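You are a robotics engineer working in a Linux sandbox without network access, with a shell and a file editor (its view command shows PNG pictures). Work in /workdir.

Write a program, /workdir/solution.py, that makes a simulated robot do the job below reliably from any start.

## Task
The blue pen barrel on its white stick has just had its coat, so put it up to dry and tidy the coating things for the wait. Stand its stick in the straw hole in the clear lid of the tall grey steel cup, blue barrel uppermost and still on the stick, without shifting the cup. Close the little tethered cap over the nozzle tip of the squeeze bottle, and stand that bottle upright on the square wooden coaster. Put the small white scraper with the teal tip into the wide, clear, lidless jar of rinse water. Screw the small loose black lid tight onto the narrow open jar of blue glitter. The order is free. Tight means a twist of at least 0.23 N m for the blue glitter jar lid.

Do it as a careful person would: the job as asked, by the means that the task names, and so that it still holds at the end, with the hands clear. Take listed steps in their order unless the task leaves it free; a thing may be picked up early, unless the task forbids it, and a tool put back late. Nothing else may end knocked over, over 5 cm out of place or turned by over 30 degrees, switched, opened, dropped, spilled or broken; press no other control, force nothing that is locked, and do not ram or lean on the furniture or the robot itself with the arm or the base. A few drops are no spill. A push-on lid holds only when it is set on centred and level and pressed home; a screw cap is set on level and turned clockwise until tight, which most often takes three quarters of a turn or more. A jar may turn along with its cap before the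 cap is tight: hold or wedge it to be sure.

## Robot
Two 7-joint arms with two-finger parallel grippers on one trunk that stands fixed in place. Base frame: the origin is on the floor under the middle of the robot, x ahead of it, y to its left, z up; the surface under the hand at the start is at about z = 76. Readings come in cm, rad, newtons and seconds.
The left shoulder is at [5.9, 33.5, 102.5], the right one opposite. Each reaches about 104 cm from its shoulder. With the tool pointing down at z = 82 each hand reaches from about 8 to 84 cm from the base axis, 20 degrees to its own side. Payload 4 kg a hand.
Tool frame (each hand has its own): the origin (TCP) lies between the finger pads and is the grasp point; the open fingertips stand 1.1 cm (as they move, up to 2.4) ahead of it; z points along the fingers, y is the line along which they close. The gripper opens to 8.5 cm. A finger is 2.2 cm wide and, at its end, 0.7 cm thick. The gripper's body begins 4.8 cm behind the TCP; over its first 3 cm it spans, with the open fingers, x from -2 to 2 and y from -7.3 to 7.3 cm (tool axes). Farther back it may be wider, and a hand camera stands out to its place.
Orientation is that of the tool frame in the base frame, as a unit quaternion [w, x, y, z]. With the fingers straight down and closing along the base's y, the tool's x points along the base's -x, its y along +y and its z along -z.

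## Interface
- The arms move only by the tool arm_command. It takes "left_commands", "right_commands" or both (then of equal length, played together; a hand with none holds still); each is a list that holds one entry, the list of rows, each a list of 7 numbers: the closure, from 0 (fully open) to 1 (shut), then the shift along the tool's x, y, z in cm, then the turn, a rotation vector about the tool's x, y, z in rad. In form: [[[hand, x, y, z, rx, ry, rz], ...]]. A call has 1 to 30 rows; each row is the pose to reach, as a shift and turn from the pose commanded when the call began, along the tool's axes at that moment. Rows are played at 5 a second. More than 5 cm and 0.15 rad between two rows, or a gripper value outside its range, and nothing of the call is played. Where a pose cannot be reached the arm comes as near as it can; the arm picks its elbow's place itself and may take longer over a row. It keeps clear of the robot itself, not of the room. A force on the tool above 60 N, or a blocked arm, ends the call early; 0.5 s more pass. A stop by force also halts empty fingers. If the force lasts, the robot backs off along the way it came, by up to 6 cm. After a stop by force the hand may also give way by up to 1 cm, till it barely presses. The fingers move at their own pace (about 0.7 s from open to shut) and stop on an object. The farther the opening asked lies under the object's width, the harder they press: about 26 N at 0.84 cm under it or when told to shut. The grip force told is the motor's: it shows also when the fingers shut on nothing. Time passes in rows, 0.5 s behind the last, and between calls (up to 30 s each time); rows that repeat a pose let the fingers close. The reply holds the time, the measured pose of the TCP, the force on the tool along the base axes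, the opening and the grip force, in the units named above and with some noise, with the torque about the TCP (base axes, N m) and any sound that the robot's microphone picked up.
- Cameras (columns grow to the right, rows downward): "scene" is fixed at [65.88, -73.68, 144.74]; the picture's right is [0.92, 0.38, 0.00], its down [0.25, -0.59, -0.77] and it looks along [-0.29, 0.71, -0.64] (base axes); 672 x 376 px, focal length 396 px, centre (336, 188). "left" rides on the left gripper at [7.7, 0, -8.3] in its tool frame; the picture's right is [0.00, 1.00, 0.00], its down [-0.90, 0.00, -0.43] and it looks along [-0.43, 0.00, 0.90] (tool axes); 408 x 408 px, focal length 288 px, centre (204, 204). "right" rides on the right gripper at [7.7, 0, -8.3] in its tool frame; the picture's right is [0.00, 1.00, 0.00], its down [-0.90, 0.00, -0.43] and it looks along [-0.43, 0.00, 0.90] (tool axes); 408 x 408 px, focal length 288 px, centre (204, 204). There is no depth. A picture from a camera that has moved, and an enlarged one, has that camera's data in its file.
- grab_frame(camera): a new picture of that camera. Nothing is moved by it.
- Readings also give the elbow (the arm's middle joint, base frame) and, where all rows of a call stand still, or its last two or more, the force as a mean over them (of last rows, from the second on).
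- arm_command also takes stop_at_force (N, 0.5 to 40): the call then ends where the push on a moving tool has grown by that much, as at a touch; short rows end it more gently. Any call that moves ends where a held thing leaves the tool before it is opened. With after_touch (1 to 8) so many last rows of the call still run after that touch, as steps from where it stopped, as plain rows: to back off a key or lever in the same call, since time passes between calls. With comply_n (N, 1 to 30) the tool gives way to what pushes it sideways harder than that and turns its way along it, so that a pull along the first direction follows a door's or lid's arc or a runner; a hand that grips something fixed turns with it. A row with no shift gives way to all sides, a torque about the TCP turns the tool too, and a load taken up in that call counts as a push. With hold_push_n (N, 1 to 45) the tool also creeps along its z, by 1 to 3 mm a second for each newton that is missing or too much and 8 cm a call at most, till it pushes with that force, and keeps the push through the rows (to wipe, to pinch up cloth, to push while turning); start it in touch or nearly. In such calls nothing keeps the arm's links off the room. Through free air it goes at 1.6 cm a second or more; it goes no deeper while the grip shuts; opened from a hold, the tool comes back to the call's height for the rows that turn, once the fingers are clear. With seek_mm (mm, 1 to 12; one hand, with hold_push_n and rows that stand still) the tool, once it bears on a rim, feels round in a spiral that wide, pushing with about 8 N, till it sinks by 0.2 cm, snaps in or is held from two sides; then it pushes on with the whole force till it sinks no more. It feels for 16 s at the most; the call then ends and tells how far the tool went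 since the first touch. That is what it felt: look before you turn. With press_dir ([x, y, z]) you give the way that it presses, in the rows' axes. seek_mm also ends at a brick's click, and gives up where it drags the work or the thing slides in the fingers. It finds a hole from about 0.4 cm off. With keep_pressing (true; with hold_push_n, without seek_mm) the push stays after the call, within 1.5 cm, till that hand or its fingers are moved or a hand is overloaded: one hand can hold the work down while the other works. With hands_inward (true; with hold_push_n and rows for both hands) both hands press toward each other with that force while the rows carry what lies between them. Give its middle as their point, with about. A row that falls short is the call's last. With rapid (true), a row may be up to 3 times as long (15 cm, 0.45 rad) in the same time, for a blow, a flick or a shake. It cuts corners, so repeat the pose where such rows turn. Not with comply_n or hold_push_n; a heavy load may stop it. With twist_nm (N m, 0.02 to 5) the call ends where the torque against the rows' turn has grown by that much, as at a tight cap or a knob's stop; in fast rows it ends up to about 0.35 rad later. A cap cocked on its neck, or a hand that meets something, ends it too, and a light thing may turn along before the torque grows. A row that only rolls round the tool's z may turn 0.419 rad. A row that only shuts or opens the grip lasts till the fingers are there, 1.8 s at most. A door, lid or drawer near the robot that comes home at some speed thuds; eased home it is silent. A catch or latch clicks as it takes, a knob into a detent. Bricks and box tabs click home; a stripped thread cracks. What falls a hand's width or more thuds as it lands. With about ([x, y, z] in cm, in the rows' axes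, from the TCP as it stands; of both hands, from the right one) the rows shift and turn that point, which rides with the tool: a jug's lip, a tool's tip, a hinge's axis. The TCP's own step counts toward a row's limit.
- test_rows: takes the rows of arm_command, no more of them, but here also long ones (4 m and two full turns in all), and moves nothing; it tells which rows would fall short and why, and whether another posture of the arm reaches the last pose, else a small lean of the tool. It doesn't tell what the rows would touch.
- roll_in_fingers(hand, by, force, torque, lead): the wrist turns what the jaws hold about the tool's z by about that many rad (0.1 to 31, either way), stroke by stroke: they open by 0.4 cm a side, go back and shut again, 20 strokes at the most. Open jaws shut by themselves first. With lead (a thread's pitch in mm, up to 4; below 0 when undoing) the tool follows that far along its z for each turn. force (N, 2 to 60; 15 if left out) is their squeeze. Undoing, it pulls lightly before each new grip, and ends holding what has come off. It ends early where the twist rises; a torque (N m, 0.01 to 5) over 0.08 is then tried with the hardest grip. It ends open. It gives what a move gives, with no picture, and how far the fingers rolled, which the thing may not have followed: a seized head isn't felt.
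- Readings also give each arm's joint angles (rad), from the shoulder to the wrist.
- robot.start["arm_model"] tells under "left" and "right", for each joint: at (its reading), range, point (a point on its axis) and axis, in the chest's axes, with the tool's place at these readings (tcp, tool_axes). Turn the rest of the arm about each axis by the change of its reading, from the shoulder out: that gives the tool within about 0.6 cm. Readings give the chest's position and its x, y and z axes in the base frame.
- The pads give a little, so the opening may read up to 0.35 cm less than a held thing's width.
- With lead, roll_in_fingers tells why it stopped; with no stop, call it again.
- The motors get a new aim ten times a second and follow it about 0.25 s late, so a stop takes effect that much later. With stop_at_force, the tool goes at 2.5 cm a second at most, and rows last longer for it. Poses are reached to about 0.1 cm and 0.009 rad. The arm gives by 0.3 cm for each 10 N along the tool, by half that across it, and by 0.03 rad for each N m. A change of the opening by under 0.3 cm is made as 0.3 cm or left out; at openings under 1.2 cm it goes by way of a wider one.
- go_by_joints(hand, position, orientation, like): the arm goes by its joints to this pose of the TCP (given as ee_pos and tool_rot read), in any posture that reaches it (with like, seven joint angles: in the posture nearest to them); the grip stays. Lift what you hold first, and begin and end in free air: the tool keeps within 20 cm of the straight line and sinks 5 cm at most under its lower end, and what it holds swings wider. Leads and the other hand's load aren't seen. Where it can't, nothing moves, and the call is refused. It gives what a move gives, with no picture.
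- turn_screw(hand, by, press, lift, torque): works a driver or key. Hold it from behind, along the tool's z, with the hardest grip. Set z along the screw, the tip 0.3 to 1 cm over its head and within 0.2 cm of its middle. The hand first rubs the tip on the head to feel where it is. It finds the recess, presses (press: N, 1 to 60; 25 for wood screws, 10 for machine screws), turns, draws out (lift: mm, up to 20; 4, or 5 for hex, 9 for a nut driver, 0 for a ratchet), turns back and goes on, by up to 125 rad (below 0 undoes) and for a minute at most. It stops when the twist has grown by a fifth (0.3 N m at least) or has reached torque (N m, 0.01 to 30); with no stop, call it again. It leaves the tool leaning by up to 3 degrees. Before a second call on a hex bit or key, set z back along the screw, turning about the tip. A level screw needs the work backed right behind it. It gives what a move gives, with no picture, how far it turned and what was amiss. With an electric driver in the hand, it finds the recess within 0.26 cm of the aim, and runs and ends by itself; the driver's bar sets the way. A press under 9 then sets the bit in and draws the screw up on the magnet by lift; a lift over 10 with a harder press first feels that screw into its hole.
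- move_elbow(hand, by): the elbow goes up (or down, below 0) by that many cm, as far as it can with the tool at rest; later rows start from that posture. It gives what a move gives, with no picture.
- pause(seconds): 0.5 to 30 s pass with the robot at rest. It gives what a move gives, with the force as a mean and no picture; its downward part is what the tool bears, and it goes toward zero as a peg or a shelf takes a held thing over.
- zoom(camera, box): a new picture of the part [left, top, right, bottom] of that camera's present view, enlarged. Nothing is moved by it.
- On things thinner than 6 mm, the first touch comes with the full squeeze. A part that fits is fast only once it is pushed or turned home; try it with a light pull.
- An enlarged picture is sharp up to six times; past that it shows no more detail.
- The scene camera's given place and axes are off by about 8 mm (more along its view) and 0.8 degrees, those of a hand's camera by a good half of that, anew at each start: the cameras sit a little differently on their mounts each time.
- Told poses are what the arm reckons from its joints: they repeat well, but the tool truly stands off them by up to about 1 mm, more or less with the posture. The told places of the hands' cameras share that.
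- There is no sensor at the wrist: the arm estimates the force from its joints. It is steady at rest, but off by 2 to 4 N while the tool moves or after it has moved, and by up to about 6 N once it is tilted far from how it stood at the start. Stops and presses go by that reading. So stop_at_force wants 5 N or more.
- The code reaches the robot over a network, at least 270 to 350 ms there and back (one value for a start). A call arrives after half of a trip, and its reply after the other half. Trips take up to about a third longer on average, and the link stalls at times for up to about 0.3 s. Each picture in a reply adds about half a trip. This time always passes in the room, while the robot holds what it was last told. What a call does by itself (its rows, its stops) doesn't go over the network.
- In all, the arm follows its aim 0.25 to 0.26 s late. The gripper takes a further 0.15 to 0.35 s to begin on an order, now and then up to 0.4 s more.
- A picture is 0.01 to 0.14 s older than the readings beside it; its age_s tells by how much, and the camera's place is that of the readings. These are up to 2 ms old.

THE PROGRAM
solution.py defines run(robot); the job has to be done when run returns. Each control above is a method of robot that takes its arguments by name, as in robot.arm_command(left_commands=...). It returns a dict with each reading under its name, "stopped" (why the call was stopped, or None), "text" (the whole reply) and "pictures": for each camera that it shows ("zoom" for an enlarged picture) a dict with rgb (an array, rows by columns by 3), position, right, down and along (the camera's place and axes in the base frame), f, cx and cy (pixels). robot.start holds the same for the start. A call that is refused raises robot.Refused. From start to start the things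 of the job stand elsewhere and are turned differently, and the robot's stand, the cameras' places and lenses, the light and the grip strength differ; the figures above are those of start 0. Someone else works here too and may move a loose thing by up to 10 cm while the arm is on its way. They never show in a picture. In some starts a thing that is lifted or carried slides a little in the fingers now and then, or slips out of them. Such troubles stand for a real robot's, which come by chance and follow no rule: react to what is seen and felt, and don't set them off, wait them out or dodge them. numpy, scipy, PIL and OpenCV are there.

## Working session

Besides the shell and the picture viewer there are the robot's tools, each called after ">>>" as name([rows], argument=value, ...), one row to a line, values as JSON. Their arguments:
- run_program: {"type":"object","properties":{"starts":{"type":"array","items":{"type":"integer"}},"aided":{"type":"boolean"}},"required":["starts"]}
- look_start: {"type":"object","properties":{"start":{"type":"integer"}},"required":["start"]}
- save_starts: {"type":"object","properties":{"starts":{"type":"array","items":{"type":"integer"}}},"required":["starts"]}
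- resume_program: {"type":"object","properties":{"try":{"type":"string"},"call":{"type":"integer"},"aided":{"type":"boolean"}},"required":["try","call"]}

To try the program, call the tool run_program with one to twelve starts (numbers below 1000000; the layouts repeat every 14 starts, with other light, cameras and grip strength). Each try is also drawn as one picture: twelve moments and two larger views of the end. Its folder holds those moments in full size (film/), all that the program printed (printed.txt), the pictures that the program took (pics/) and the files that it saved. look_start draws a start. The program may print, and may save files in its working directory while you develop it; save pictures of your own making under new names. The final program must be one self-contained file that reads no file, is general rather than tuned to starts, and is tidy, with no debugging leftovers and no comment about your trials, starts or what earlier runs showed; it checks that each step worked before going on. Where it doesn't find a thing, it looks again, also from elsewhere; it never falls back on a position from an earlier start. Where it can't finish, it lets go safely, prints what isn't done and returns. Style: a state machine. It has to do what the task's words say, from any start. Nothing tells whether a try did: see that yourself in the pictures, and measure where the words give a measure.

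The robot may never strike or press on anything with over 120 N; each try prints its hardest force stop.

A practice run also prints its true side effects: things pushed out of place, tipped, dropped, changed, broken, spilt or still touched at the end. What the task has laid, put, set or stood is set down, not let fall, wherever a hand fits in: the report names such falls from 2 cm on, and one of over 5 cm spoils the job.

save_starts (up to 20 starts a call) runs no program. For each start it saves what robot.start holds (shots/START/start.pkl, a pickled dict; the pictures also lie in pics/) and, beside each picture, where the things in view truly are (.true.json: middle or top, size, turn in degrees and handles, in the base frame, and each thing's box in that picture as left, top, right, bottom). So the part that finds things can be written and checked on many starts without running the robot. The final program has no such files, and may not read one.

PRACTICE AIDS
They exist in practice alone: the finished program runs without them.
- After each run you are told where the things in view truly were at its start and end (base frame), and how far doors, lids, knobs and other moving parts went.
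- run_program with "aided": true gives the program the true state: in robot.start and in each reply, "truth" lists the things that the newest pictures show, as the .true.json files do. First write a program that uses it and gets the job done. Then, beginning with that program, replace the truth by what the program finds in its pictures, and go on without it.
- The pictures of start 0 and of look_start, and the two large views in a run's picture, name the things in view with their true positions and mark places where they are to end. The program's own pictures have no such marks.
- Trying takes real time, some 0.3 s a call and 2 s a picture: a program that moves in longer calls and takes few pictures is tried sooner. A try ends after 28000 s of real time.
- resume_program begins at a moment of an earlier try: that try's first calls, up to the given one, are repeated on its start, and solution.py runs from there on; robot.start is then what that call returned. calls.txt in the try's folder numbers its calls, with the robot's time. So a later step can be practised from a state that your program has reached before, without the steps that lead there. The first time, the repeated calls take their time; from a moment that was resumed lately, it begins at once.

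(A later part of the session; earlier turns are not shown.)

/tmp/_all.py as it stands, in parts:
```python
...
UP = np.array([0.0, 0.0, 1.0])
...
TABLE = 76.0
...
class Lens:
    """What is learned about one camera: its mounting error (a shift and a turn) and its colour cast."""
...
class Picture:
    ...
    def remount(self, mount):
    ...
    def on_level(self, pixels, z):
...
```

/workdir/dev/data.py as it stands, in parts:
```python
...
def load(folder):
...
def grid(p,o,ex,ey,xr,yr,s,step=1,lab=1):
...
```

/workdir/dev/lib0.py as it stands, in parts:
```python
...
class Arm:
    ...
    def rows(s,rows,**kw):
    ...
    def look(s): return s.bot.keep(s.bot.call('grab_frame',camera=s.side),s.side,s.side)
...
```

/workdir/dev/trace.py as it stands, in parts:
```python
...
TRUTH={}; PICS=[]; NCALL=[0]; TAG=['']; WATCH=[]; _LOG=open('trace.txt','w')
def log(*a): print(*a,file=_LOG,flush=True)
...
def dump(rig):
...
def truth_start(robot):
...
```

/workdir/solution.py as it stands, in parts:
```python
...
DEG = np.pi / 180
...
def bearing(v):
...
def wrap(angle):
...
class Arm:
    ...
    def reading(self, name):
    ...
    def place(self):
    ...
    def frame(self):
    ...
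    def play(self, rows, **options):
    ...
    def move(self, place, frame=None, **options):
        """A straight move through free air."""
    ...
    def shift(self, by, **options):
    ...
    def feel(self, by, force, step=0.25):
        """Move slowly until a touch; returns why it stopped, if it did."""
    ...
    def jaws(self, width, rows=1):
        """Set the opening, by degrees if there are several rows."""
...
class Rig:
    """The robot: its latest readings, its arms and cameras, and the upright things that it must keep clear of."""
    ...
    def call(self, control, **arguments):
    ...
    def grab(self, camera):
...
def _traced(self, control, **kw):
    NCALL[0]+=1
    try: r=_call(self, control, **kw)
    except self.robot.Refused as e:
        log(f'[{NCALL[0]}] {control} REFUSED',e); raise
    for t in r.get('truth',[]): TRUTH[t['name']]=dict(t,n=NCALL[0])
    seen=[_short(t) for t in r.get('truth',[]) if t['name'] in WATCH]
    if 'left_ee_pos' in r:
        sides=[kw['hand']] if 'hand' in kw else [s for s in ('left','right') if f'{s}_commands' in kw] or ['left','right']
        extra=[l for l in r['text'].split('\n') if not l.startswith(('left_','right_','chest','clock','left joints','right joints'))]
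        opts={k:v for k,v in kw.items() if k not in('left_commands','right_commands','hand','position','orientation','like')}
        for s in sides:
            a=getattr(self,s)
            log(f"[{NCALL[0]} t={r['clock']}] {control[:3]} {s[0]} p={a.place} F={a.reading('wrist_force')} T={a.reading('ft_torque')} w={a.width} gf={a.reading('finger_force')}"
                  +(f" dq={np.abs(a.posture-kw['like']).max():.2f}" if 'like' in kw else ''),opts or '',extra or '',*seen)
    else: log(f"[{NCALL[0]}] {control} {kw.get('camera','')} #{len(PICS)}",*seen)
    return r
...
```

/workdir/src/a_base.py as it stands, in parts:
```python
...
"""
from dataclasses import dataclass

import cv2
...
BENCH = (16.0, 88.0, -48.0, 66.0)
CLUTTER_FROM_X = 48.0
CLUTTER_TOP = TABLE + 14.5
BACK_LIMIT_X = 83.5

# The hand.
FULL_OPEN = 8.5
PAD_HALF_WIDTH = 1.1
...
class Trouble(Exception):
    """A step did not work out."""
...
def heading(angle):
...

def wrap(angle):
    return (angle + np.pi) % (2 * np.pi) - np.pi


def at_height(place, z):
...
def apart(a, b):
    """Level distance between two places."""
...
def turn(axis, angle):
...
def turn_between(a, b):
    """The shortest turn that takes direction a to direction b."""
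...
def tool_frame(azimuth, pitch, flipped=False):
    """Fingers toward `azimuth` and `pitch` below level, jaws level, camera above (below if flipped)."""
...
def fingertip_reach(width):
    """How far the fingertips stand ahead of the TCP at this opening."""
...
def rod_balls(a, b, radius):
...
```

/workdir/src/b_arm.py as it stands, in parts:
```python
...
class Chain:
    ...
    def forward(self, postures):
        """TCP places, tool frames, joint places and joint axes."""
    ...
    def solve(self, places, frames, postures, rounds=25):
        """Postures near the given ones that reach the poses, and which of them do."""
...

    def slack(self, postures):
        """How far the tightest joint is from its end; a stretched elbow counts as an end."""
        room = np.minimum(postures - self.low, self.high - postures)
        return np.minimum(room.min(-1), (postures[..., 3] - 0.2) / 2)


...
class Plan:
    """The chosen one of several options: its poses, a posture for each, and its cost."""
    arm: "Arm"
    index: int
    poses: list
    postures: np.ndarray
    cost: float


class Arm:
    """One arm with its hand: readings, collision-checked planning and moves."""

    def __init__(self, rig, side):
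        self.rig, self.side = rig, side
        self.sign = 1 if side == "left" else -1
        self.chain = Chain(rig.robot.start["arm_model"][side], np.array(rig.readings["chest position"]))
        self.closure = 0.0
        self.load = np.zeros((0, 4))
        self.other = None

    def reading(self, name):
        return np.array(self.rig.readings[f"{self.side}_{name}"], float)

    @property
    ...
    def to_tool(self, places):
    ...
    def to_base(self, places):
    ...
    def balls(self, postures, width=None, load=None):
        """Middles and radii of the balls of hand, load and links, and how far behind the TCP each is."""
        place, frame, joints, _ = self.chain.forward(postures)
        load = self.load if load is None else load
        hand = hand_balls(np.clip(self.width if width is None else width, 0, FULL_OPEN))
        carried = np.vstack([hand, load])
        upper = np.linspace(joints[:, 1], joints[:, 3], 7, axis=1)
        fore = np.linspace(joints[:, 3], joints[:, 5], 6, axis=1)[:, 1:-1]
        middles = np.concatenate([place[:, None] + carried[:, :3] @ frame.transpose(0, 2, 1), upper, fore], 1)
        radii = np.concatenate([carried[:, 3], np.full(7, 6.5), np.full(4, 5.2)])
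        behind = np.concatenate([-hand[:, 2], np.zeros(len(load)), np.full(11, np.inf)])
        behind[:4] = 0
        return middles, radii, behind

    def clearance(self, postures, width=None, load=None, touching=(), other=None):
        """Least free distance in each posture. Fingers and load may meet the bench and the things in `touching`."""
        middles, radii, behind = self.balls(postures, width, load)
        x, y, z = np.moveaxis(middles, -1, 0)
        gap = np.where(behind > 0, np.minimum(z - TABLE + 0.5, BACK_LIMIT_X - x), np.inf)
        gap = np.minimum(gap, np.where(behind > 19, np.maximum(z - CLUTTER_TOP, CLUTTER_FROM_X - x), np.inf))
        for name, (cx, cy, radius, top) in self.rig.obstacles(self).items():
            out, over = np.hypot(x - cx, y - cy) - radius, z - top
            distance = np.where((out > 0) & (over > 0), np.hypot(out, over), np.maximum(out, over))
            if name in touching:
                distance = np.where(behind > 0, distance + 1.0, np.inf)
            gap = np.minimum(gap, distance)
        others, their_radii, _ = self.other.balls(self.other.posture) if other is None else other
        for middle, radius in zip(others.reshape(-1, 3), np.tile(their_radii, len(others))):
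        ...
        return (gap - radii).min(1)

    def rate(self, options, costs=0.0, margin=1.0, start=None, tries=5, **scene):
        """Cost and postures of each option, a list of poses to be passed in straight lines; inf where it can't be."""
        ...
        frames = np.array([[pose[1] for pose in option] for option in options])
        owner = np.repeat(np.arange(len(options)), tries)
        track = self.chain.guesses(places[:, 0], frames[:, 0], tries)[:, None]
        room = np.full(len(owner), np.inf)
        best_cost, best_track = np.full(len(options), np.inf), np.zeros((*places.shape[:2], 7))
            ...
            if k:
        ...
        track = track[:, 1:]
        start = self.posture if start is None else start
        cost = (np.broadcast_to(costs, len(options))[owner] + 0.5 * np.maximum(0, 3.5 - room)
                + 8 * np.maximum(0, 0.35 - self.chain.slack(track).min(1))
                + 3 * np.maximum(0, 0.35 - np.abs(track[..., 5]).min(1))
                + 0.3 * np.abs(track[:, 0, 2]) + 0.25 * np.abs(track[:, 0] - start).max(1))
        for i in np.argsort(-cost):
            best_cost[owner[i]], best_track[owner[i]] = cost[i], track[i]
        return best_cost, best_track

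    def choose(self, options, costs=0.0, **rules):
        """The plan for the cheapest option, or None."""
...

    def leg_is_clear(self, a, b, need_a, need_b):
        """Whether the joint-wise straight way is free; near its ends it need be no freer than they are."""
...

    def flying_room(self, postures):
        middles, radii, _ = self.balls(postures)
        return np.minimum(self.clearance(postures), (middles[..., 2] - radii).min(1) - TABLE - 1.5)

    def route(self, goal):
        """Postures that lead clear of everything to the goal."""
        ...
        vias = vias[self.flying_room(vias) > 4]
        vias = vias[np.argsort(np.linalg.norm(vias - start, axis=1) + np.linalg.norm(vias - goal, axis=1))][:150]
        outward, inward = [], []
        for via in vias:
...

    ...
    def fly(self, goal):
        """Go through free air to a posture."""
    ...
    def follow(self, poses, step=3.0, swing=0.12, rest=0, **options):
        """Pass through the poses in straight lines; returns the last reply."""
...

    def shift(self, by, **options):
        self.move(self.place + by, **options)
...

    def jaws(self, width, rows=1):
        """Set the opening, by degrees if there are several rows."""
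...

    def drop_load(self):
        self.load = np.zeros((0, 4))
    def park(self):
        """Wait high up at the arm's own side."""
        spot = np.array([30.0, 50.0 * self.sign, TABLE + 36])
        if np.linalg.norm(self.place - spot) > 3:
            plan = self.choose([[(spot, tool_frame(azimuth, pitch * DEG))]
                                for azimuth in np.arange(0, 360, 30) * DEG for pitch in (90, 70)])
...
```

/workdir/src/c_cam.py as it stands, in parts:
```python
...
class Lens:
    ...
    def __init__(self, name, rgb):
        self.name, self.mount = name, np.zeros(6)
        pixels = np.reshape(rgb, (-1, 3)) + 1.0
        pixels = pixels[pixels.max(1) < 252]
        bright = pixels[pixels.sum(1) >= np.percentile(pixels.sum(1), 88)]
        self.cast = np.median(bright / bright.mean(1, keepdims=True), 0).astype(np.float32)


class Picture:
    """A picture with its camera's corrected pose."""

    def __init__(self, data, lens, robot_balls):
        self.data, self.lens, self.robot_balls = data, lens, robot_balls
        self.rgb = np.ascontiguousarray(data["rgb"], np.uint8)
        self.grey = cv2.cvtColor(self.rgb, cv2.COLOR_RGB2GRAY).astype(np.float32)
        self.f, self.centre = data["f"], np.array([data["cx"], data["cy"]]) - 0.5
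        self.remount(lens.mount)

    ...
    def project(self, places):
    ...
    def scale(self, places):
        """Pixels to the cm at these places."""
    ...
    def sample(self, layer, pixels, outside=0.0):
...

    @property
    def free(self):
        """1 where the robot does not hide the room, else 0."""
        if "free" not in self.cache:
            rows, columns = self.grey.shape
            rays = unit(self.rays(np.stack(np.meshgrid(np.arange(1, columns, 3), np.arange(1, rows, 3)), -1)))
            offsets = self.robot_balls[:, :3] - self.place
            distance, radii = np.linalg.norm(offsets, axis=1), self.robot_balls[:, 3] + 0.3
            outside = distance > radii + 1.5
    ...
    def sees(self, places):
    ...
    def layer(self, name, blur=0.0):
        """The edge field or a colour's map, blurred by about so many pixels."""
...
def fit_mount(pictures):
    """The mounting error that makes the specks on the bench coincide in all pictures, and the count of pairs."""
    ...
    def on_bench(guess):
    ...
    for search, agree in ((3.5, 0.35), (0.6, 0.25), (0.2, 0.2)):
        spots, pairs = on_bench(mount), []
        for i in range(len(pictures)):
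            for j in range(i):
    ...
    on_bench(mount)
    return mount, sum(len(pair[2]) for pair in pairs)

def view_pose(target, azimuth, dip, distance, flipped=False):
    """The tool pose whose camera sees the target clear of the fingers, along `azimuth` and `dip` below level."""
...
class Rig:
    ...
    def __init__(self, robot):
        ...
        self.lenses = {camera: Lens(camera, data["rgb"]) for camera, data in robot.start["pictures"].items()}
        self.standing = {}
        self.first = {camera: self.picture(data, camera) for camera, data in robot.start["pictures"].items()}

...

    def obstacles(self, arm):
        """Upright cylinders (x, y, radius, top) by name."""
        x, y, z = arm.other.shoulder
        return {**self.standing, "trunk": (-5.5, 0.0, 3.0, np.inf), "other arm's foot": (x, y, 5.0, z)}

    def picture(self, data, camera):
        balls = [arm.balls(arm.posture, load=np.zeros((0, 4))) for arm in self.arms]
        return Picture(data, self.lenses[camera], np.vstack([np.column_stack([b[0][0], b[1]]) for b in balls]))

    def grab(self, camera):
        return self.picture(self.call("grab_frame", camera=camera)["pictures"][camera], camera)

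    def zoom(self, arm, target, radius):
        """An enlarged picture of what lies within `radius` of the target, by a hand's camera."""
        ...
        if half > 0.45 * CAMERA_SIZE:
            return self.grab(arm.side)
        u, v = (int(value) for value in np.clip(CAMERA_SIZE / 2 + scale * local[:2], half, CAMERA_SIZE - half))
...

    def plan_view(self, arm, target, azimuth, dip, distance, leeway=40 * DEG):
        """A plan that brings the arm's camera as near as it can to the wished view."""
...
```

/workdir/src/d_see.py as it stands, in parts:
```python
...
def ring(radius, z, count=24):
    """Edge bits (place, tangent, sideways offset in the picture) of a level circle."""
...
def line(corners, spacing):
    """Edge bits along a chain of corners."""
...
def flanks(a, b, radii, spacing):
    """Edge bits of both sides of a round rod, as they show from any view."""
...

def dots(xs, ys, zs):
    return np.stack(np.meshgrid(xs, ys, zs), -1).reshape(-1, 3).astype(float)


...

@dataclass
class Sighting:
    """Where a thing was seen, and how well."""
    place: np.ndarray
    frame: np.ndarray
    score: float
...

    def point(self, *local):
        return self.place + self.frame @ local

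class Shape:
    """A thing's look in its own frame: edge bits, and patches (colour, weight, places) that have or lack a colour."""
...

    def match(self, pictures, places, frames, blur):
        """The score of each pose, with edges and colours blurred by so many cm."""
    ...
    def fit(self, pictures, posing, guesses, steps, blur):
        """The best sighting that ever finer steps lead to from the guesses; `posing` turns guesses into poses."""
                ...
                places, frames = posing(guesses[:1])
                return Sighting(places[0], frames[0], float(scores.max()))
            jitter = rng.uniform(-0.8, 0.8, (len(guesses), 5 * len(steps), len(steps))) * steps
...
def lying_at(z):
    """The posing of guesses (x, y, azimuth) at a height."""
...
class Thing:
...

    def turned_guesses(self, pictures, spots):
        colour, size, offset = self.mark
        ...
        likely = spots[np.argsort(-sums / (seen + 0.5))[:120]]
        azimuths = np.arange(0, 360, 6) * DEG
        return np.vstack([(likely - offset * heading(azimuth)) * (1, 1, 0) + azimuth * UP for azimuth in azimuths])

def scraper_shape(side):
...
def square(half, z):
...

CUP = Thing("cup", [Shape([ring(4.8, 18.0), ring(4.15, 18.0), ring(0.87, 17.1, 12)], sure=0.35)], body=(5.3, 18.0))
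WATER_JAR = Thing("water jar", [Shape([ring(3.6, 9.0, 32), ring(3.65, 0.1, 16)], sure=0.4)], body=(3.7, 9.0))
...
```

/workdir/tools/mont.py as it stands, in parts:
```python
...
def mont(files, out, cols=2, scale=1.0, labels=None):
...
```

```bash
cd /workdir && cat > dev/t_cal3.py <<'EOF'
import sys,time; sys.path.insert(0,'/workdir/dev')
from data import *
for s in (2,5,9,11):
    P,d=load(f'006_start{s}'); S=[p for p in P if p.camera!='scene' and p.tag!='cap']
    specks=[p.specks() for p in S]; spots=[p.on_level(k,TABLE+.1)[:,:2] for p,k in zip(S,specks)]; pairs=[]
    for i in range(len(S)):
        for j in range(i):
            o=spots[i][:,None]-spots[j][None]; a,b=np.nonzero(np.linalg.norm(o,axis=2)<.7)
            v=np.linalg.norm(o[a,b][:,None]-o[a,b][None],axis=2)<.25
            if len(a) and v.sum(1).max()>=6+len(a)/50: w=v[v.sum(1).argmax()]; pairs.append((i,j,a[w],b[w]))
    def mis(g,mode):
        sp=[]
        for n,p in enumerate(S):
            k=int(p.camera=='right'); m=g[6*k:6*k+6].copy(); px=specks[n]
            if mode=='lens':
                e=g[13+4*k:17+4*k]; q=(px-203.5)/288; px=203.5+288*q*(1+e[0]+e[1]*(q**2).sum(1,keepdims=True))+e[2:]*100
            if mode=='pose': m=m+g[13+6*n:19+6*n]*[.05,.05,.05,.001,.001,.001]
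            p.remount(m); sp.append(p.on_level(px,TABLE+g[12])[:,:2])
        return np.concatenate([(sp[i][a]-sp[j][b]).ravel()/.04 for i,j,a,b in pairs]+[g[13:]*2])
    for mode,n in (('none',0),('lens',8),('pose',60)):
        r=least_squares(mis,np.r_[d['mounts']['left'],d['mounts']['right'],np.zeros(n+1)],args=(mode,),loss='soft_l1')
        print(s,mode,'res %.3f h %.2f'%(np.median(np.abs(r.fun))*.04,r.x[12]),r.x[:12]*([1,1,1,57,57,57]*2),(r.x[13:]*100 if mode=='lens' else '' if mode=='none' else r.x[13:].reshape(-1,6).std(0)))
    print('   f',{p.camera:p.f for p in S})
EOF
python3 dev/t_cal3.py
```

```text
2 none res 0.048 h -0.01 [-0.24  0.56  0.96  0.25  0.22  0.22  0.26  0.09 -0.4   0.11 -0.14  0.03] 
2 lens res 0.045 h -0.03 [-0.34  0.5   1.14  0.25  0.15  0.21  0.38  0.27 -1.09  0.27 -0.06  0.04] [ 0.44 -0.01  1.08  0.35 -1.58 -0.15 -1.37 -0.36]
2 pose res 0.029 h -0.03 [-0.21  0.52  0.95  0.2   0.18  0.29  0.16 -0.07 -0.39 -0.04 -0.08  0.04] [0.27 0.3  0.25 0.34 1.14 0.7 ]
   f {'right': 287.8, 'left': 287.8}
5 none res 0.054 h 0.10 [-0.07  0.32 -2.16 -0.67  0.32  0.47  0.01 -0.34  0.23  0.26 -0.01 -0.13] 
5 lens res 0.051 h 0.07 [-0.01  0.2  -2.46 -0.57  0.32  0.48 -0.1  -0.28 -0.39  0.43 -0.05 -0.16] [-0.73  0.1  -0.37  1.24 -1.56  0.22  0.94  0.5 ]
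5 pose res 0.031 h 0.04 [-0.09  0.45 -2.09 -0.5   0.36  0.45 -0.1  -0.4   0.28  0.23  0.12 -0.16] [0.57 0.31 0.27 0.93 0.88 0.33]
   f {'right': 287.8, 'left': 287.8}
9 none res 0.047 h 0.12 [-0.    0.83 -0.89  0.15  0.31 -0.58  0.29 -0.27 -0.66 -0.48  0.15  0.18] 
9 lens res 0.045 h 0.12 [-0.01  0.8  -0.9   0.13  0.32 -0.58  0.12 -0.24 -0.61 -0.48  0.03  0.14] [-0.06  0.2  -0.04  0.08  0.08 -0.08  1.78 -0.21]
9 pose res 0.029 h 0.09 [-0.05  0.81 -0.85  0.13  0.36 -0.58  0.31 -0.14 -0.56 -0.36  0.12  0.25] [0.33 0.16 0.29 0.58 0.52 0.41]
   f {'right': 287.8, 'left': 287.8}
11 none res 0.054 h -0.06 [-0.31  0.53  0.87  0.57 -0.2  -0.07 -0.17  0.37 -0.45  0.03 -0.13  0.12] 
11 lens res 0.052 h -0.06 [-0.57  0.41  0.7   0.6  -0.45 -0.12 -0.2   0.36 -0.54  0.09 -0.16  0.11] [-0.41  0.2   3.17  0.9  -0.17 -0.11  0.38  0.39]
11 pose res 0.032 h -0.02 [-0.11  0.45  0.81  0.49 -0.41 -0.14 -0.19  0.39 -0.44  0.06 -0.12  0.11] [0.52 0.4  0.34 0.73 0.65 0.54]
   f {'right': 287.8, 'left': 287.8}
```

```bash
cd /workdir && python3 - <<'EOF'
import sys; sys.path.insert(0,'/workdir/dev')
from data import *
T={}
for f in ('006_start0','006_start3','006_start4','007_start4','007_start8'):
    P,d=load(f); T.update(d['truth'])
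for k,t in T.items():
    if 'foot_top_z' in t and t['foot_top_z'][1]>80.5 and 'scrap' not in k or any(w in k for w in ('phone','stand','pole')): print(k,t.get('centre'),t.get('size'),t.get('foot_top_z'),t.get('pivot',''))
ims=[]
for s in (4,13,6):
    ims.append(cv2.imread(f'/workdir/shots/{s}/pics/000_scene.png'))
P,d=load('006_start0'); ims.append(grid(P[8],[86,0,0],[0,-1,0],UP,(4,26),(74,98),15,2,1))
mont(ims,'/workdir/view/a.png',2,.9)
EOF
```

```text
squeeze bottle [57.6, -9.6, 84.2] [6.1, 6.1, 16.2] [76.1, 92.3] 
rinse water jar [33.5, 46.5, 80.5] [7.2, 7.2, 9.0] [76.0, 85.0] 
blue glitter jar [35.5, 0.4, 79.7] [4.0, 4.0, 7.5] [76.0, 83.5] 
clear cup lid [43.0, -9.6, 93.2] [10.5, 9.6, 1.8] [92.3, 94.0] 
nozzle cap [57.6, -9.6, 93.5] [4.2, 4.2, 4.7] [91.1, 95.9] 
blue glitter jar lid [35.5, 0.4, 83.1] [4.7, 4.7, 1.2] [82.5, 83.8] 
steel drying cup [43.0, -10.0, 84.6] [9.6, 9.4, 17.2] [76.0, 93.2] 
tumbler [57.0, -56.9, 85.8] [7.3, 7.4, 12.0] [82.2, 89.5] 
stand pole [86.1, -14.7, 101.3] None None 
stand twist clutch [86.1, -14.7, 97.1] None None [86.1, -14.7, 97.1]
phone holder [85.9, -13.6, 120.7] None None [85.9, -14.7, 118.6]
left cup turner [67.3, -41.5, 82.5] [12.0, 31.2, 12.7] [76.1, 88.8] 
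phone holder jaw [85.9, -13.1, 124.3] None None 
phone stand [86.4, -14.7, 84.8] [16.2, 16.2, 17.2] [76.1, 93.4] 
mixing cup [82.0, 27.0, 78.7] [5.6, 5.6, 5.5] [76.0, 81.5] 
heat gun [89.5, 6.9, 78.9] [21.6, 16.9, 5.6] [75.9, 81.9] 
paper wad [43.0, -10.0, 80.3] [6.7, 6.4, 7.0] [76.8, 83.8] 
```

View /workdir/view/a.png

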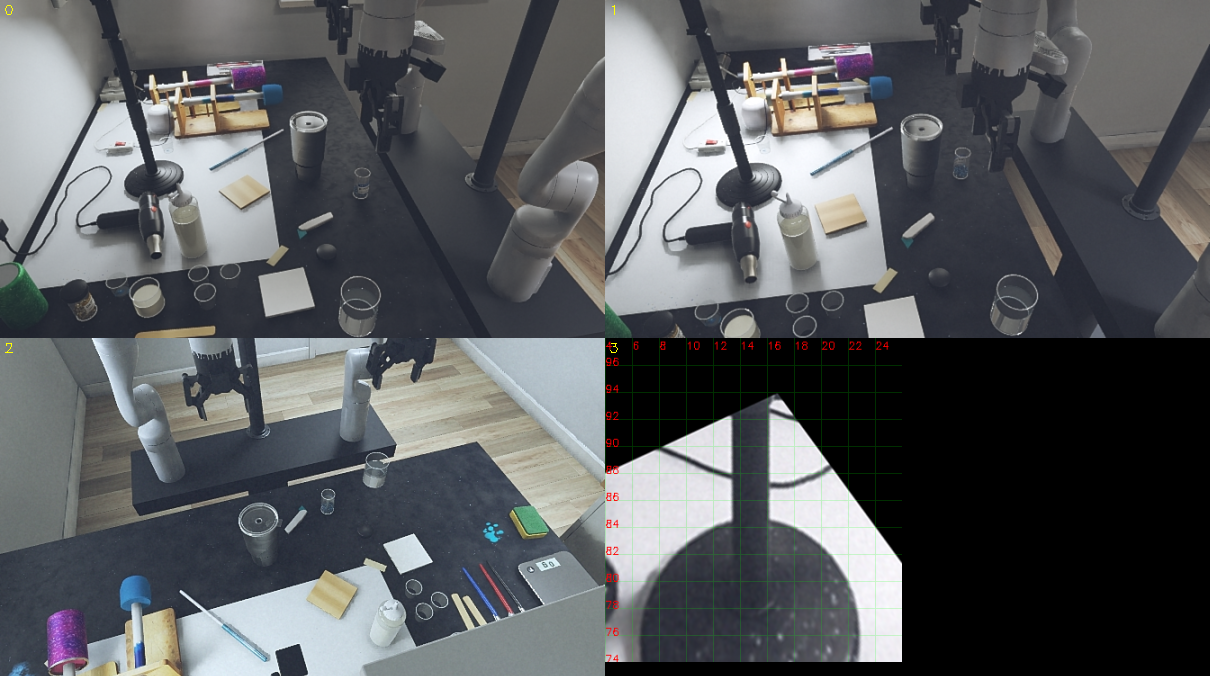

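```bash
cd /workdir && sed -n 15,22p runs/007_start8/calls.txt | cut -c1-150; cat > dev/e5.py <<'EOF'
def run(robot):
    truth_start(robot)
    import json
    start=dict(robot.start)
    rig=Rig(robot); rig.lenses={c:Lens(c,np.full((4,4,3),100)) for c in ('left','right','scene')}
    WATCH[:]=['blue glitter jar lid']
    arm=rig.left; arm.closure=1.0; rig.right.closure=1.0
    try:
        rig.grab('right'); p0=np.array([35.5,.4,86.3]); f=arm.frame
        for off in ((.15,0),(0,.25),(-.35,0),(0,-.5)):
            log('OFFSET',off); arm.move(p0+[*off,0],f,step=.5); arm.feel(-2*UP,5,step=.1)
            if arm.place[2]>85.35:
                r=arm.play([[1,0,0,0,0,0,0]]*5,hold_push_n=8,seek_mm=6)
            arm.shift(UP*1.2,step=.3,stop_at_force=15)
        arm.move(p0,f,step=.5); arm.feel(-2*UP,5,step=.1)
        for by in (0.6,1.4,2.0):
            rig.call('roll_in_fingers',hand='left',by=by,force=20,torque=.33,lead=3.0); log('yaw',wrap(bearing(arm.frame[:,0])-bearing(f[:,0]))/DEG)
        arm.closure=1-arm.width/8.5; arm.move(arm.place,f); arm.jaws(0,3)
        for k in range(16):
            arm.play([[1,0,0,0,0,0,.04],[1,0,0,0,0,0,.08],[1,0,0,0,0,0,.08],[1,0,0,0,0,0,.08]]); log('yaw',wrap(bearing(arm.frame[:,0])-bearing(f[:,0]))/DEG,TRUTH['blue glitter jar']['yaw'],rig.right.reading('ft_torque'))
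        rig.grab('right')
    finally: dump(rig)
EOF
cat src/[abc]_*.py dev/trace.py dev/e5.py > solution.py
```

```text
15 35.6 s grab_frame
16 39.0 s go_by_joints
17 41.3 s arm_command
18 41.6 s grab_frame
19 46.0 s arm_command
20 46.3 s grab_frame
21 84.5 s roll_in_fingers
22 84.8 s grab_frame
```

>>> resume_program(try="007_start8", call=17, aided=true)

```text
start 8: the program ran to its end; ended at 164 s after 40 calls; force stops 0; side effects: glitter blue is still touched; glitter blue/cap is still touched; picture: runs/008_start8/film.png
truly, at the start (base frame, cm): bottle tip cap middle [54.9, -9.8, 94.4], turned to 72.0 degrees (shut 0.0, open 100.0); squeeze bottle middle [57.6, -9.6, 84.2], turned 17.0 degrees; wooden coaster middle [60.8, 2.5, 76.5], turned 178.0 degrees; silicone scraper middle [25.2, 12.4, 76.5], turned -26.0 degrees; rinse water jar middle [33.5, 46.5, 80.5], turned -54.0 degrees; blue glitter jar middle [35.5, 0.4, 79.7], turned 104.0 degrees; pen stick middle [55.0, -28.2, 76.7], turned 127.0 degrees; drying cup straw hole top [43.0, -10.0, 83.9], turned -90.0 degrees; clear cup lid middle [43.0, -9.6, 93.2], turned -90.0 degrees; crumpled paper scrap middle [41.8, -13.0, 88.6], turned -119.0 degrees; crumpled paper scrap middle [44.3, -12.9, 88.7], turned -26.0 degrees; crumpled paper scrap middle [39.9, -11.0, 89.0], turned -7.0 degrees; crumpled paper scrap middle [40.2, -8.9, 89.0], turned -51.0 degrees; crumpled paper scrap middle [45.2, -12.3, 87.2], turned 175.0 degrees; crumpled paper scrap middle [41.8, -7.4, 89.1], turned 116.0 degrees; crumpled paper scrap middle [44.3, -7.1, 88.7], turned -142.0 degrees
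truly, at the end (base frame, cm): bottle tip cap middle [54.9, -9.8, 94.4], turned to 72.0 degrees (shut 0.0, open 100.0); squeeze bottle middle [57.6, -9.6, 84.2], turned 17.0 degrees; wooden coaster middle [60.8, 2.5, 76.5], turned 178.0 degrees; silicone scraper middle [25.2, 12.4, 76.5], turned -26.0 degrees; rinse water jar middle [33.5, 46.5, 80.5], turned -54.0 degrees; blue glitter jar middle [35.2, 0.5, 79.9], turned 79.0 degrees; pen stick middle [55.0, -28.2, 76.7], turned 127.0 degrees; blue glitter jar lid middle [35.3, 0.5, 83.2], turned -15.0 degrees; steel drying cup middle [43.0, -10.0, 84.6], turned -90.0 degrees; clear cup lid middle [43.0, -9.6, 93.2], turned -90.0 degrees; nozzle cap middle [57.6, -9.6, 93.5], turned 17.0 degrees; tile coaster middle [54.5, 28.5, 76.4], turned -86.0 degrees; top-coated pen barrel middle [65.4, -20.5, 76.7], turned 127.0 degrees; medicine cup middle [65.5, 24.0, 78.0], turned -60.0 degrees; medicine cup middle [72.0, 23.5, 78.0], turned -110.0 degrees
truly, parts that move: bottle tip cap turns from 0 (shut) to 100 (open) degrees: 72 at the start, 72 to 72 on the way, 72 at the end; left turner arm turns from 0 (shut) to 360 (open) degrees: 0 at the start, 0 to 0 on the way, 0 at the end; phone holder turns from 0 (shut) to 80 (open) degrees: 0 at the start, 0 to 0 on the way, 0 at the end; phone holder jaw slides from 0 (shut) to 28 (open) mm: -0 at the start, -0 to -0 on the way, -0 at the end
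```

```bash
cd /workdir && sed 's/the force on the tool changed by as much as was asked/F/; s/r jar lid//' runs/008_start8/trace.txt | cut -c1-420 | awk '/^yaw/{printf " %s",$0;next}{printf "\n%s",$0}'
```

```text
[1] grab_frame right #0 :[35.5, 0.5, 84.7] y-79.0 t1
OFFSET (0.15, 0)
[2 t=43.1] arm l p=[35.59  0.43 86.35] F=[0.7 0.9 0. ] T=[-0.2   0.16  0.08] w=4.77 gf=43.7   :[35.6, 0.5, 84.6] y-79.0 t1
[3 t=47.1] arm l p=[35.57  0.34 85.15] F=[0.6 0.3 0.1] T=[-0.06  0.13  0.19] w=4.77 gf=43.9 {'stop_at_force': 5} ['stopped in row 15 (left hand): F'] :[35.6, 0.4, 83.5] y-79.0 t1
[4 t=49.0] arm l p=[35.61  0.45 86.41] F=[-0.1  0.  -1.2] T=[-0.03  0.09  0.03] w=4.77 gf=43.6 {'stop_at_force': 15}  :[35.6, 0.5, 84.7] y-79.0 t1
OFFSET (0, 0.25)
[5 t=50.1] arm l p=[35.45  0.62 86.25] F=[ 0.3  0.1 -1.3] T=[-0.12  0.09  0.09] w=4.77 gf=44.1   :[35.5, 0.7, 84.5] y-79.0 t1
[6 t=52.4] arm l p=[35.52  0.59 85.87] F=[-0.4  0.5  0.2] T=[-0.12  0.02  0.1 ] w=4.77 gf=43.9 {'stop_at_force': 5} ['stopped in row 7 (left hand): F'] :[35.5, 0.6, 84.1] y-79.0 t1
[7 t=55.4] arm l p=[35.52  0.44 85.14] F=[ 0.7 -0.2  0.1] T=[-0.15  0.08  0.21] w=4.77 gf=44.4 {'hold_push_n': 8, 'seek_mm': 6} ['the left tool went since the first touch: [0.0, -0.08, -0.67]', 'stopped in row 5 (left hand): it sank and bears again, or is held from two sides'] :[35.5, 0.5, 83.4] y-79.0 t1
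[8 t=57.3] arm l p=[35.58  0.46 86.34] F=[0.3 0.7 0.4] T=[-0.23  0.08  0.12] w=4.77 gf=43.4 {'stop_at_force': 15}  :[35.6, 0.5, 84.6] y-79.0 t1
OFFSET (-0.35, 0)
[9 t=58.4] arm l p=[35.16  0.41 86.31] F=[-0.7  0.7 -0.7] T=[-0.21  0.01 -0.05] w=4.77 gf=43.8   :[35.1, 0.4, 84.6] y-79.0 t1
[10 t=61.0] arm l p=[35.13  0.35 85.87] F=[-0.1  0.4  0.7] T=[-0.3   0.11  0.12] w=4.77 gf=44.1 {'stop_at_force': 5} ['stopped in row 8 (left hand): F'] :[35.1, 0.4, 84.1] y-79.0 t0
[11 t=66.6] arm l p=[35.37  0.48 85.16] F=[ 0.8 -0.3 -0.3] T=[-0.16  0.14  0.14] w=4.77 gf=44.1 {'hold_push_n': 8, 'seek_mm': 6} ['the left tool went since the first touch: [0.22, 0.17, -0.67]', 'stopped in row 5 (left hand): it sank and bears again, or is held from two sides'] :[35.4, 0.5, 83.4] y-78.0 t1
[12 t=68.4] arm l p=[35.4   0.52 86.34] F=[-0.5  1.  -0.1] T=[-0.15  0.07  0.09] w=4.77 gf=43.5 {'stop_at_force': 15}  :[35.4, 0.5, 84.6] y-78.0 t1
OFFSET (0, -0.5)
[13 t=69.7] arm l p=[35.5  -0.13 86.32] F=[ 0.   1.6 -0.2] T=[-0.33  0.12  0.19] w=4.77 gf=43.7   :[35.5, -0.1, 84.6] y-78.0 t1
[14 t=72.4] arm l p=[35.48 -0.05 85.87] F=[0.3 0.8 0.7] T=[-0.23  0.1   0.09] w=4.77 gf=44.1 {'stop_at_force': 5} ['stopped in row 9 (left hand): F'] :[35.5, -0.1, 84.1] y-79.0 t1
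[15 t=79.1] arm l p=[35.54  0.46 85.17] F=[-0.4  1.2  0.7] T=[-0.12  0.23  0.04] w=4.77 gf=44.2 {'hold_push_n': 8, 'seek_mm': 6} ['the left tool went since the first touch: [0.02, 0.55, -0.67]', 'stopped in row 5 (left hand): it sank and bears again, or is held from two sides'] :[35.5, 0.5, 83.4] y-79.0 t1
[16 t=81.0] arm l p=[35.52  0.44 86.39] F=[-0.3  0.9  0.1] T=[-0.14  0.1   0.08] w=4.77 gf=44.1 {'stop_at_force': 15}  :[35.5, 0.5, 84.7] y-79.0 t1
[17 t=82.1] arm l p=[35.51  0.43 86.24] F=[0.4 1.2 0.4] T=[-0.23  0.16  0.08] w=4.77 gf=43.9   :[35.5, 0.5, 84.5] y-79.0 t1
[18 t=85.8] arm l p=[35.5   0.39 85.18] F=[0.6 0.8 1.1] T=[-0.15  0.08  0.06] w=4.77 gf=43.6 {'stop_at_force': 5} ['stopped in row 14 (left hand): F'] :[35.5, 0.4, 83.4] y-79.0 t1
[19 t=91.8] rol l p=[35.5   0.41 85.15] F=[ 0.5  1.8 -0.2] T=[-0.31  0.17  0.1 ] w=7.03 gf=0.1 {'by': 0.6, 'force': 20, 'torque': 0.33, 'lead': 3.0} ['fingers rolled: 0.593', 'strokes: 1'] :[35.5, 0.5, 83.4] y-113.0 t1 yaw -34.25547726669272
[20 t=106.9] rol l p=[35.56  0.45 85.1 ] F=[ 0.3  1.1 -0.2] T=[-0.14  0.17 -0.04] w=7.03 gf=0.1 {'by': 1.4, 'force': 20, 'torque': 0.33, 'lead': 3.0} ['fingers rolled: 1.396', 'strokes: 2'] :[35.5, 0.4, 83.3] y167.0 t1 yaw -54.366024238591656
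[21 t=130.7] rol l p=[35.62  0.46 84.98] F=[-0.5  0.6 -0.4] T=[-0.12 -0.01  0.17] w=7.03 gf=0.1 {'by': 2.0, 'force': 20, 'torque': 0.33, 'lead': 3.0} ['fingers rolled: 2.007', 'strokes: 3'] :[35.5, 0.4, 83.2] y53.0 t1 yaw -47.32518152568555
[22 t=132.9] arm l p=[35.6   0.43 85.03] F=[0.2 2.6 0.7] T=[-0.44  0.11  0.03] w=7.03 gf=0.1   :[35.5, 0.4, 83.2] y53.0 t1
[23 t=135.5] arm l p=[35.56  0.44 84.94] F=[0.2 0.8 0.5] T=[-0.11  0.12 -0.01] w=4.64 gf=43.7   :[35.5, 0.4, 83.2] y53.0 t1
[24 t=137.2] arm l p=[35.56  0.44 84.94] F=[ 0.5  0.9 -0.6] T=[-0.1   0.15  0.05] w=4.64 gf=43.7   :[35.5, 0.4, 83.2] y48.0 t1 yaw -4.920821667138126 105.0 [-0.23  0.22 -0.21]
[25 t=138.8] arm l p=[35.57  0.44 84.93] F=[0.  1.7 0.1] T=[-0.45  0.24  0.08] w=4.64 gf=43.8   :[35.5, 0.4, 83.2] y44.0 t1 yaw -9.32851895760565 105.0 [-0.2   0.23 -0.24]
[26 t=140.5] arm l p=[35.55  0.44 84.93] F=[ 0.   0.7 -0.1] T=[-0.1   0.09  0.05] w=4.64 gf=43.5   :[35.5, 0.4, 83.2] y39.0 t1 yaw -14.174696756664394 105.0 [-0.22  0.21 -0.24]
[27 t=142.1] arm l p=[35.56  0.43 84.93] F=[-0.5  0.5 -0.3] T=[-0.18  0.02  0.03] w=4.64 gf=43.9   :[35.5, 0.4, 83.2] y35.0 t1 yaw -18.31359387910126 105.0 [-0.24  0.18 -0.23]
[28 t=143.8] arm l p=[35.57  0.45 84.92] F=[ 0.2 -0.5 -0.3] T=[-0.31  0.19  0.2 ] w=4.64 gf=43.5   :[35.5, 0.5, 83.2] y31.0 t1 yaw -22.90223065589525 105.0 [-0.24  0.18 -0.19]
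[29 t=145.5] arm l p=[35.57  0.46 84.93] F=[-0.5 -1.5 -0.2] T=[-0.2   0.09  0.34] w=4.64 gf=43.8   :[35.5, 0.5, 83.2] y26.0 t1 yaw -27.255667638169314 105.0 [-0.38  0.05 -0.2 ]
[30 t=147.9] arm l p=[35.56  0.43 84.95] F=[0.1 0.4 0.2] T=[-0.28  0.14  0.47] w=4.64 gf=43.7   :[35.5, 0.4, 83.2] y22.0 t1 yaw -31.611001159949314 104.0 [-0.43  0.01 -0.27]
[31 t=149.5] arm l p=[35.58  0.44 84.97] F=[-0.4  1.  -0.1] T=[-0.41 -0.03  0.49] w=4.64 gf=43.9   :[35.5, 0.4, 83.2] y17.0 t1 yaw -36.206174782824704 104.0 [-0.4   0.01 -0.32]
[32 t=151.2] arm l p=[35.57  0.43 84.97] F=[0.  0.4 0.3] T=[-0.33  0.17  0.42] w=4.64 gf=43.4   :[35.5, 0.4, 83.2] y13.0 t1 yaw -40.82627610983803 104.0 [-0.3   0.02 -0.31]
[33 t=152.8] arm l p=[35.59  0.41 84.97] F=[-1.3 -1.1  0.1] T=[-0.42  0.11  0.81] w=4.64 gf=43.5   :[35.5, 0.4, 83.2] y10.0 t1 yaw -44.52116457363283 104.0 [-0.45 -0.22 -0.77]
[34 t=154.5] arm l p=[35.59  0.42 84.97] F=[-1.4 -2.  -0.1] T=[-0.33  0.1   0.95] w=4.6 gf=42.4   :[35.4, 0.5, 83.2] y6.0 t1 yaw -49.30642394551353 100.0 [-0.52 -0.11 -0.78]
[35 t=156.2] arm l p=[35.49  0.42 84.96] F=[-2.6 -0.2 -0.1] T=[-0.42  0.18  0.83] w=4.6 gf=42.5   :[35.3, 0.5, 83.2] y1.0 t1 yaw -54.004706305958095 95.0 [-0.32 -0.11 -0.5 ]
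[36 t=157.8] arm l p=[35.45  0.46 84.97] F=[-3.1 -1.5 -0.7] T=[-0.28  0.3   0.77] w=4.6 gf=42.6   :[35.3, 0.5, 83.2] y-3.0 t1 yaw -58.64644807325633 91.0 [-0.19 -0.1  -0.36]
[37 t=159.5] arm l p=[35.44  0.46 84.96] F=[-2.6 -1.1  0.4] T=[-0.2   0.33  0.69] w=4.6 gf=42.9   :[35.3, 0.5, 83.2] y-8.0 t1 yaw -63.5770619350346 86.0 [-0.32 -0.03 -0.37]
[38 t=161.2] arm l p=[35.42  0.42 84.97] F=[-3.2 -1.3 -0.1] T=[-0.29  0.25  1.02] w=4.6 gf=42.7   :[35.3, 0.5, 83.2] y-12.0 t1 yaw -67.34619558995551 82.0 [-0.26 -0.2  -0.78]
[39 t=162.8] arm l p=[35.42  0.38 84.98] F=[-3.6 -1.8 -0.7] T=[-0.24  0.2   1.32] w=4.6 gf=42.5   :[35.3, 0.5, 83.2] y-15.0 t1 yaw -71.4101490814427 79.0 [-0.36 -0.21 -1.01]
[40] grab_frame right #1 :[35.3, 0.5, 83.2] y-15.0 t1
```

```bash
cd /workdir && python3 - <<'EOF'
s=open('src/a_base.py').read()
s=s.replace('''CLUTTER_TOP = TABLE + 14.5
BACK_LIMIT_X = 83.5
''','''CLUTTER_TOP = TABLE + 14.0
BACK_LIMIT_X = 83.5
ROOF = TABLE + 21.5
''')
open('src/a_base.py','w').write(s)

s=open('src/b_arm.py').read()
s=s.replace('''        self.load = np.zeros((0, 4))
        self.other = None
''','''        self.held = None
        self.way_out = []
        self.other = None
''')
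s=s.replace('''    @property
    def shoulder(self):
''','''    @property
    def grips(self):
        """Whether the fingers still press on the held thing."""
        return bool(self.held) and abs(self.width - self.held.width) < 0.4 and self.reading("finger_force") > 3

    @property
    def shoulder(self):
''')
s=s.replace('''        load = self.load if load is None else load
''','''        if load is None:
            load = self.held.balls if self.held else np.zeros((0, 4))
''')
s=s.replace("BACK_LIMIT_X - x), np.inf)","self.rig.back_limit - x), np.inf)")
s=s.replace('''        for name, (cx, cy, radius, top) in self.rig.obstacles(self).items():
''','''        for name, cx, cy, radius, top in self.rig.obstacles(self):
''')
s=s.replace('''        owner = np.repeat(np.arange(len(options)), tries)
        track = self.chain.guesses(places[:, 0], frames[:, 0], tries)[:, None]
''','''        start = self.posture if start is None else start
        owner = np.repeat(np.arange(len(options)), tries)
        track = self.chain.guesses(places[:, 0], frames[:, 0], tries)[:, None]
        track[::tries] = start
''').replace("tries=5","tries=6")
s=s.replace('''        start = self.posture if start is None else start
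        cost = (np''','''        cost = (np''')
s=s.replace('''0.25 * np.abs(track[:, 0] - start).max(1))
''','''0.25 * np.abs(track[:, 0] - start).max(1)
                + 0.02 * self.chain.travel(start, track[:, 0]))
''')
s=s.replace('''    def slack(self, postures):
''','''    def travel(self, start, postures):
        """The length of the TCP's path from a posture to each of the others."""
        stations = np.linspace(start, postures, 5)
        places = self.forward(stations.reshape(-1, 7))[0].reshape(5, -1, 3)
        return np.linalg.norm(np.diff(places, axis=0), axis=2).sum(0)

    def slack(self, postures):
''')
a=s.index('    def choose('); b=s.index('    def leg_is_clear')
s=s[:a]+'''    def plans(self, options, costs=0.0, **rules):
        """The plans for all options that can be done, cheapest first."""
        cost, tracks = self.rate(options, costs, **rules)
        return [Plan(self, options[i], tracks[i], cost[i]) for i in np.argsort(cost) if np.isfinite(cost[i])]

'''+s[b:]
s=s.replace('''    """The chosen one of several options: its poses, a posture for each, and its cost."""
    arm: "Arm"
    index: int
''','''    """Poses for an arm to pass, a posture for each, and what that costs."""
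    arm: "Arm"
''')
s=s.replace('''class Arm:
''','''def cheapest(plans, what):
    if not plans:
        raise Trouble(f"no way to {what}")
    return min(plans, key=lambda plan: plan.cost)


class Arm:
''')
s=s.replace('''        middles, radii, _ = self.balls(postures)
        return np.minimum(self.clearance(postures), (middles[..., 2] - radii).min(1) - TABLE - 1.5)
''','''        middles, radii, _ = self.balls(postures)
        ground = TABLE + np.interp(middles[..., 0], (CLUTTER_FROM_X, CLUTTER_FROM_X + 14), (1.5, 7))
        return np.minimum(self.clearance(postures), (middles[..., 2] - radii - ground).min(1))
''')
s=s.replace('''        vias = vias[np.argsort(np.linalg.norm(vias - start, axis=1) + np.linalg.norm(vias - goal, axis=1))][:150]
''','''        detours = sum(np.linalg.norm(vias - end, axis=1) + 0.04 * self.chain.travel(end, vias) for end in (start, goal))
        vias = vias[np.argsort(detours)[:150]]
''')
a=s.index('    def shift('); b=s.index('    def jaws(')
s=s[:a]+'''    def ease(self, *poses, step=0.5):
        """Pass slowly through poses close to things, where nothing should resist."""
        reply = self.follow(poses, step=step, stop_at_force=12)
        if reply["stopped"] or np.linalg.norm(self.place - poses[-1][0]) > 0.6:
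            raise Trouble(f"the {self.side} hand did not get through: {reply['stopped'] or 'out of reach'}")

    def lower(self, z, step=0.2):
        """Go slowly down to a height at most; whether a touch ended it."""
        return bool(self.follow([(at_height(self.place, z), self.frame)], step=step, stop_at_force=5.5)["stopped"])

'''+s[b:]
a=s.index('    def drop_load(')
s=s[:a]+'''    def let_go(self, by):
        """Open gently by so many cm."""
        self.jaws(self.width + by, rows=6)
        self.held = None

    def back_out(self):
        """Leave a tight place by the way noted on going in."""
        poses, self.way_out = self.way_out, []
        if poses:
            self.follow(poses, step=1.0)

    def park(self):
        """Wait high up at the arm's own side."""
        spot = np.array([30.0, 50.0 * self.sign, TABLE + 36])
        if np.linalg.norm(self.place - spot) > 3:
            options = [[(spot, tool_frame(azimuth, pitch * DEG))] for azimuth in circle(30) for pitch in (90, 70)]
            self.fly(cheapest(self.plans(options), "park").postures[0])


'''
open('src/b_arm.py','w').write(s)

s=open('src/a_base.py').read()
s=s.replace('''def wrap(angle):''','''def circle(degrees):
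    """Angles all round, so many degrees apart."""
    return np.arange(0, 360, degrees) * DEG


def wrap(angle):''')
open('src/a_base.py','w').write(s)

s=open('src/c_cam.py').read()
s=s.replace('''        self.standing = {}
''','''        self.standing, self.back_limit = {}, BACK_LIMIT_X
''')
a=s.index('    def obstacles('); b=s.index('    def picture(')
s=s[:a]+'''    def obstacles(self, arm):
        """Upright cylinders (name, x, y, radius, top)."""
        x, y, z = arm.other.shoulder
        return ([(name, *cylinder) for name, cylinders in self.standing.items() for cylinder in cylinders]
                + [("trunk", -5.5, 0.0, 3.0, np.inf), ("other arm's foot", x, y, 5.0, z)])

'''+s[b:]
s=s.replace('''    def grab(self, camera):
        return self.picture(self.call("grab_frame", camera=camera)["pictures"][camera], camera)
''','''    def grab(self, arm):
        return self.picture(self.call("grab_frame", camera=arm.side)["pictures"][arm.side], arm.side)
''').replace("return self.grab(arm.side)","return self.grab(arm)")
a=s.index('    def plan_view(')
s=s[:a]+'''    def look(self, arm, target, azimuth, dip, distance, radius=np.inf, leeway=20 * DEG):
        """A list with the picture from as near the wished view as the arm's camera comes; empty if that is not near."""
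        views = [(swing, tip, farther) for swing in np.linspace(-leeway, leeway, 7)
                 for tip in np.array([0, -10, 10, -20, 20]) * DEG for farther in (0, 6, 14)]
        plans = arm.plans([[view_pose(target, azimuth + swing, dip + tip, distance + farther)] for swing, tip, farther in views],
                          [0.7 * abs(swing) / leeway + 4 * abs(tip) + 0.1 * farther
                           + 3 * self.hidden(arm, target, azimuth + swing, dip + tip, distance + farther)
                           for swing, tip, farther in views], margin=3.0)
        if not plans:
            return []
        arm.fly(plans[0].postures[0])
        return [self.zoom(arm, target, radius)]

    def hidden(self, arm, target, azimuth, dip, distance):
        """Whether the other arm or some other standing thing is in the line of sight."""
        sight = target - np.arange(3, distance, 2)[:, None] * tool_frame(azimuth, dip)[:, 2]
        middles, radii, _ = arm.other.balls(arm.other.posture, load=np.zeros((0, 4)))
        return (np.linalg.norm(sight[:, None] - middles, axis=2) < radii + 1.5).any() or any(
            apart(target, (x, y)) > radius and ((np.hypot(*(sight[:, :2] - (x, y)).T) < radius + 1.5) & (sight[:, 2] < top + 1.5)).any()
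            for _, x, y, radius, top in self.obstacles(arm))


'''
open('src/c_cam.py','w').write(s)

s=open('src/d_see.py').read()
s=s.replace('''    """Where a thing was seen, and how well."""
    place: np.ndarray
''','''    """Where a shape was seen, and how well."""
    shape: "Shape"
    place: np.ndarray
''')
s=s.replace('''    def point(self, *local):
''','''    @property
    def sure(self):
        return self.score > self.shape.sure

    def point(self, *local):
''')
s=s.replace("Sighting(places[0], frames[0], float(scores.max()))","Sighting(self, places[0], frames[0], float(scores.max()))")
a=s.index('@dataclass\nclass Thing'); b=s.index('    def turned_guesses')
s=s[:a]+'''def best_of(sightings):
    """The clearest of the sightings that are sure, or None."""
    return max((seen for seen in sightings if seen.sure), key=lambda seen: seen.score, default=None)


@dataclass(eq=False)
class Thing:
    """A thing on the bench.

    shapes: its ways to look. lift: its origin's height. body: (radius, height) of the cylinders to keep clear of.
    mark: for a thing that is not round, (colour, size, place along x) of the spot by which it is first noticed.
    rod: (one end, other end, radius) of the room that it takes when carried.
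    """
    name: str
    shapes: list
    lift: float = 0.0
    body: tuple = ()
    mark: tuple = None
    rod: tuple = None

    def find(self, pictures, near=None, within=0.0, floor=TABLE):
        """Its sighting within a distance of a place, or anywhere on the bench; None if it is not clearly seen."""
        z, step = floor + self.lift, 0.6
        if near is None:
            spots = dots(np.arange(*BENCH[:2], step), np.arange(*BENCH[2:], step), z)
        else:
            step = min(step, within / 6)
            span = np.arange(-within, within + step, step)
            spots = dots(near[0] + span, near[1] + span, z)
        guesses, swing = (self.turned_guesses(pictures, spots), 5 * DEG) if self.mark else (spots * (1, 1, 0), 0.0)
        return best_of(shape.fit(pictures, lying_at(z), guesses, (step, step, swing), 0.7 * step) for shape in self.shapes)

    def refind(self, pictures, last):
        """Its sighting if it still is about as it was last seen, else None."""
        span, swing = np.arange(-4, 5) * 0.2, 2 * DEG if self.mark else 0.0
        guesses = dots(last.place[0] + span, last.place[1] + span, last.azimuth + np.unique(np.arange(-2, 3) * swing))
        return best_of([last.shape.fit(pictures, lying_at(last.place[2]), guesses, (0.2, 0.2, swing), 0.14)])

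    def balls(self, place, frame):
        return rod_balls(place + frame @ self.rod[0], place + frame @ self.rod[1], self.rod[2])

'''+s[b:]
s=s.replace("        azimuths = np.arange(0, 360, 6) * DEG\n","").replace("for azimuth in azimuths])","for azimuth in circle(6)])")
a=s.index('CUP = Thing')
s=s[:a]+'''GLITTER = ("blue", 0.3, dots((-0.7, 0.7), (-0.7, 0.7), (1.0, 2.0)))
OPEN_JAR = Shape([ring(2.0, JAR_HEIGHT), ring(2.05, 0.2, 12)], [GLITTER], sure=0.5)
LIDDED_JAR = Shape([ring(2.32, JAR_HEIGHT + 0.3), ring(2.05, 0.2, 12)],
                   [GLITTER, ("pale", -0.4, ring(1.7, JAR_HEIGHT + 0.3, 12)[:, :3])], sure=0.4)
STAND = Thing("phone stand", [Shape([ring(8.0, 0.6, 30), flanks(8 * UP, 17 * UP, 1.35, 1.0)],
                                    [("pale", -0.4, ring(6.0, 1.2, 10)[:, :3])], sure=0.3)], body=((5.0, 52.0),))
CUP = Thing("cup", [Shape([ring(4.8, 18.0), ring(4.15, 18.0), ring(0.87, HOLE_HEIGHT, 12)], sure=0.35)], body=((5.3, 18.0),))
WATER_JAR = Thing("water jar", [Shape([ring(3.6, 9.0, 32), ring(3.65, 0.1, 16)], sure=0.35)], body=((3.7, 9.0),))
GLITTER_JAR = Thing("glitter jar", [OPEN_JAR, LIDDED_JAR], body=((2.3, 7.8),))
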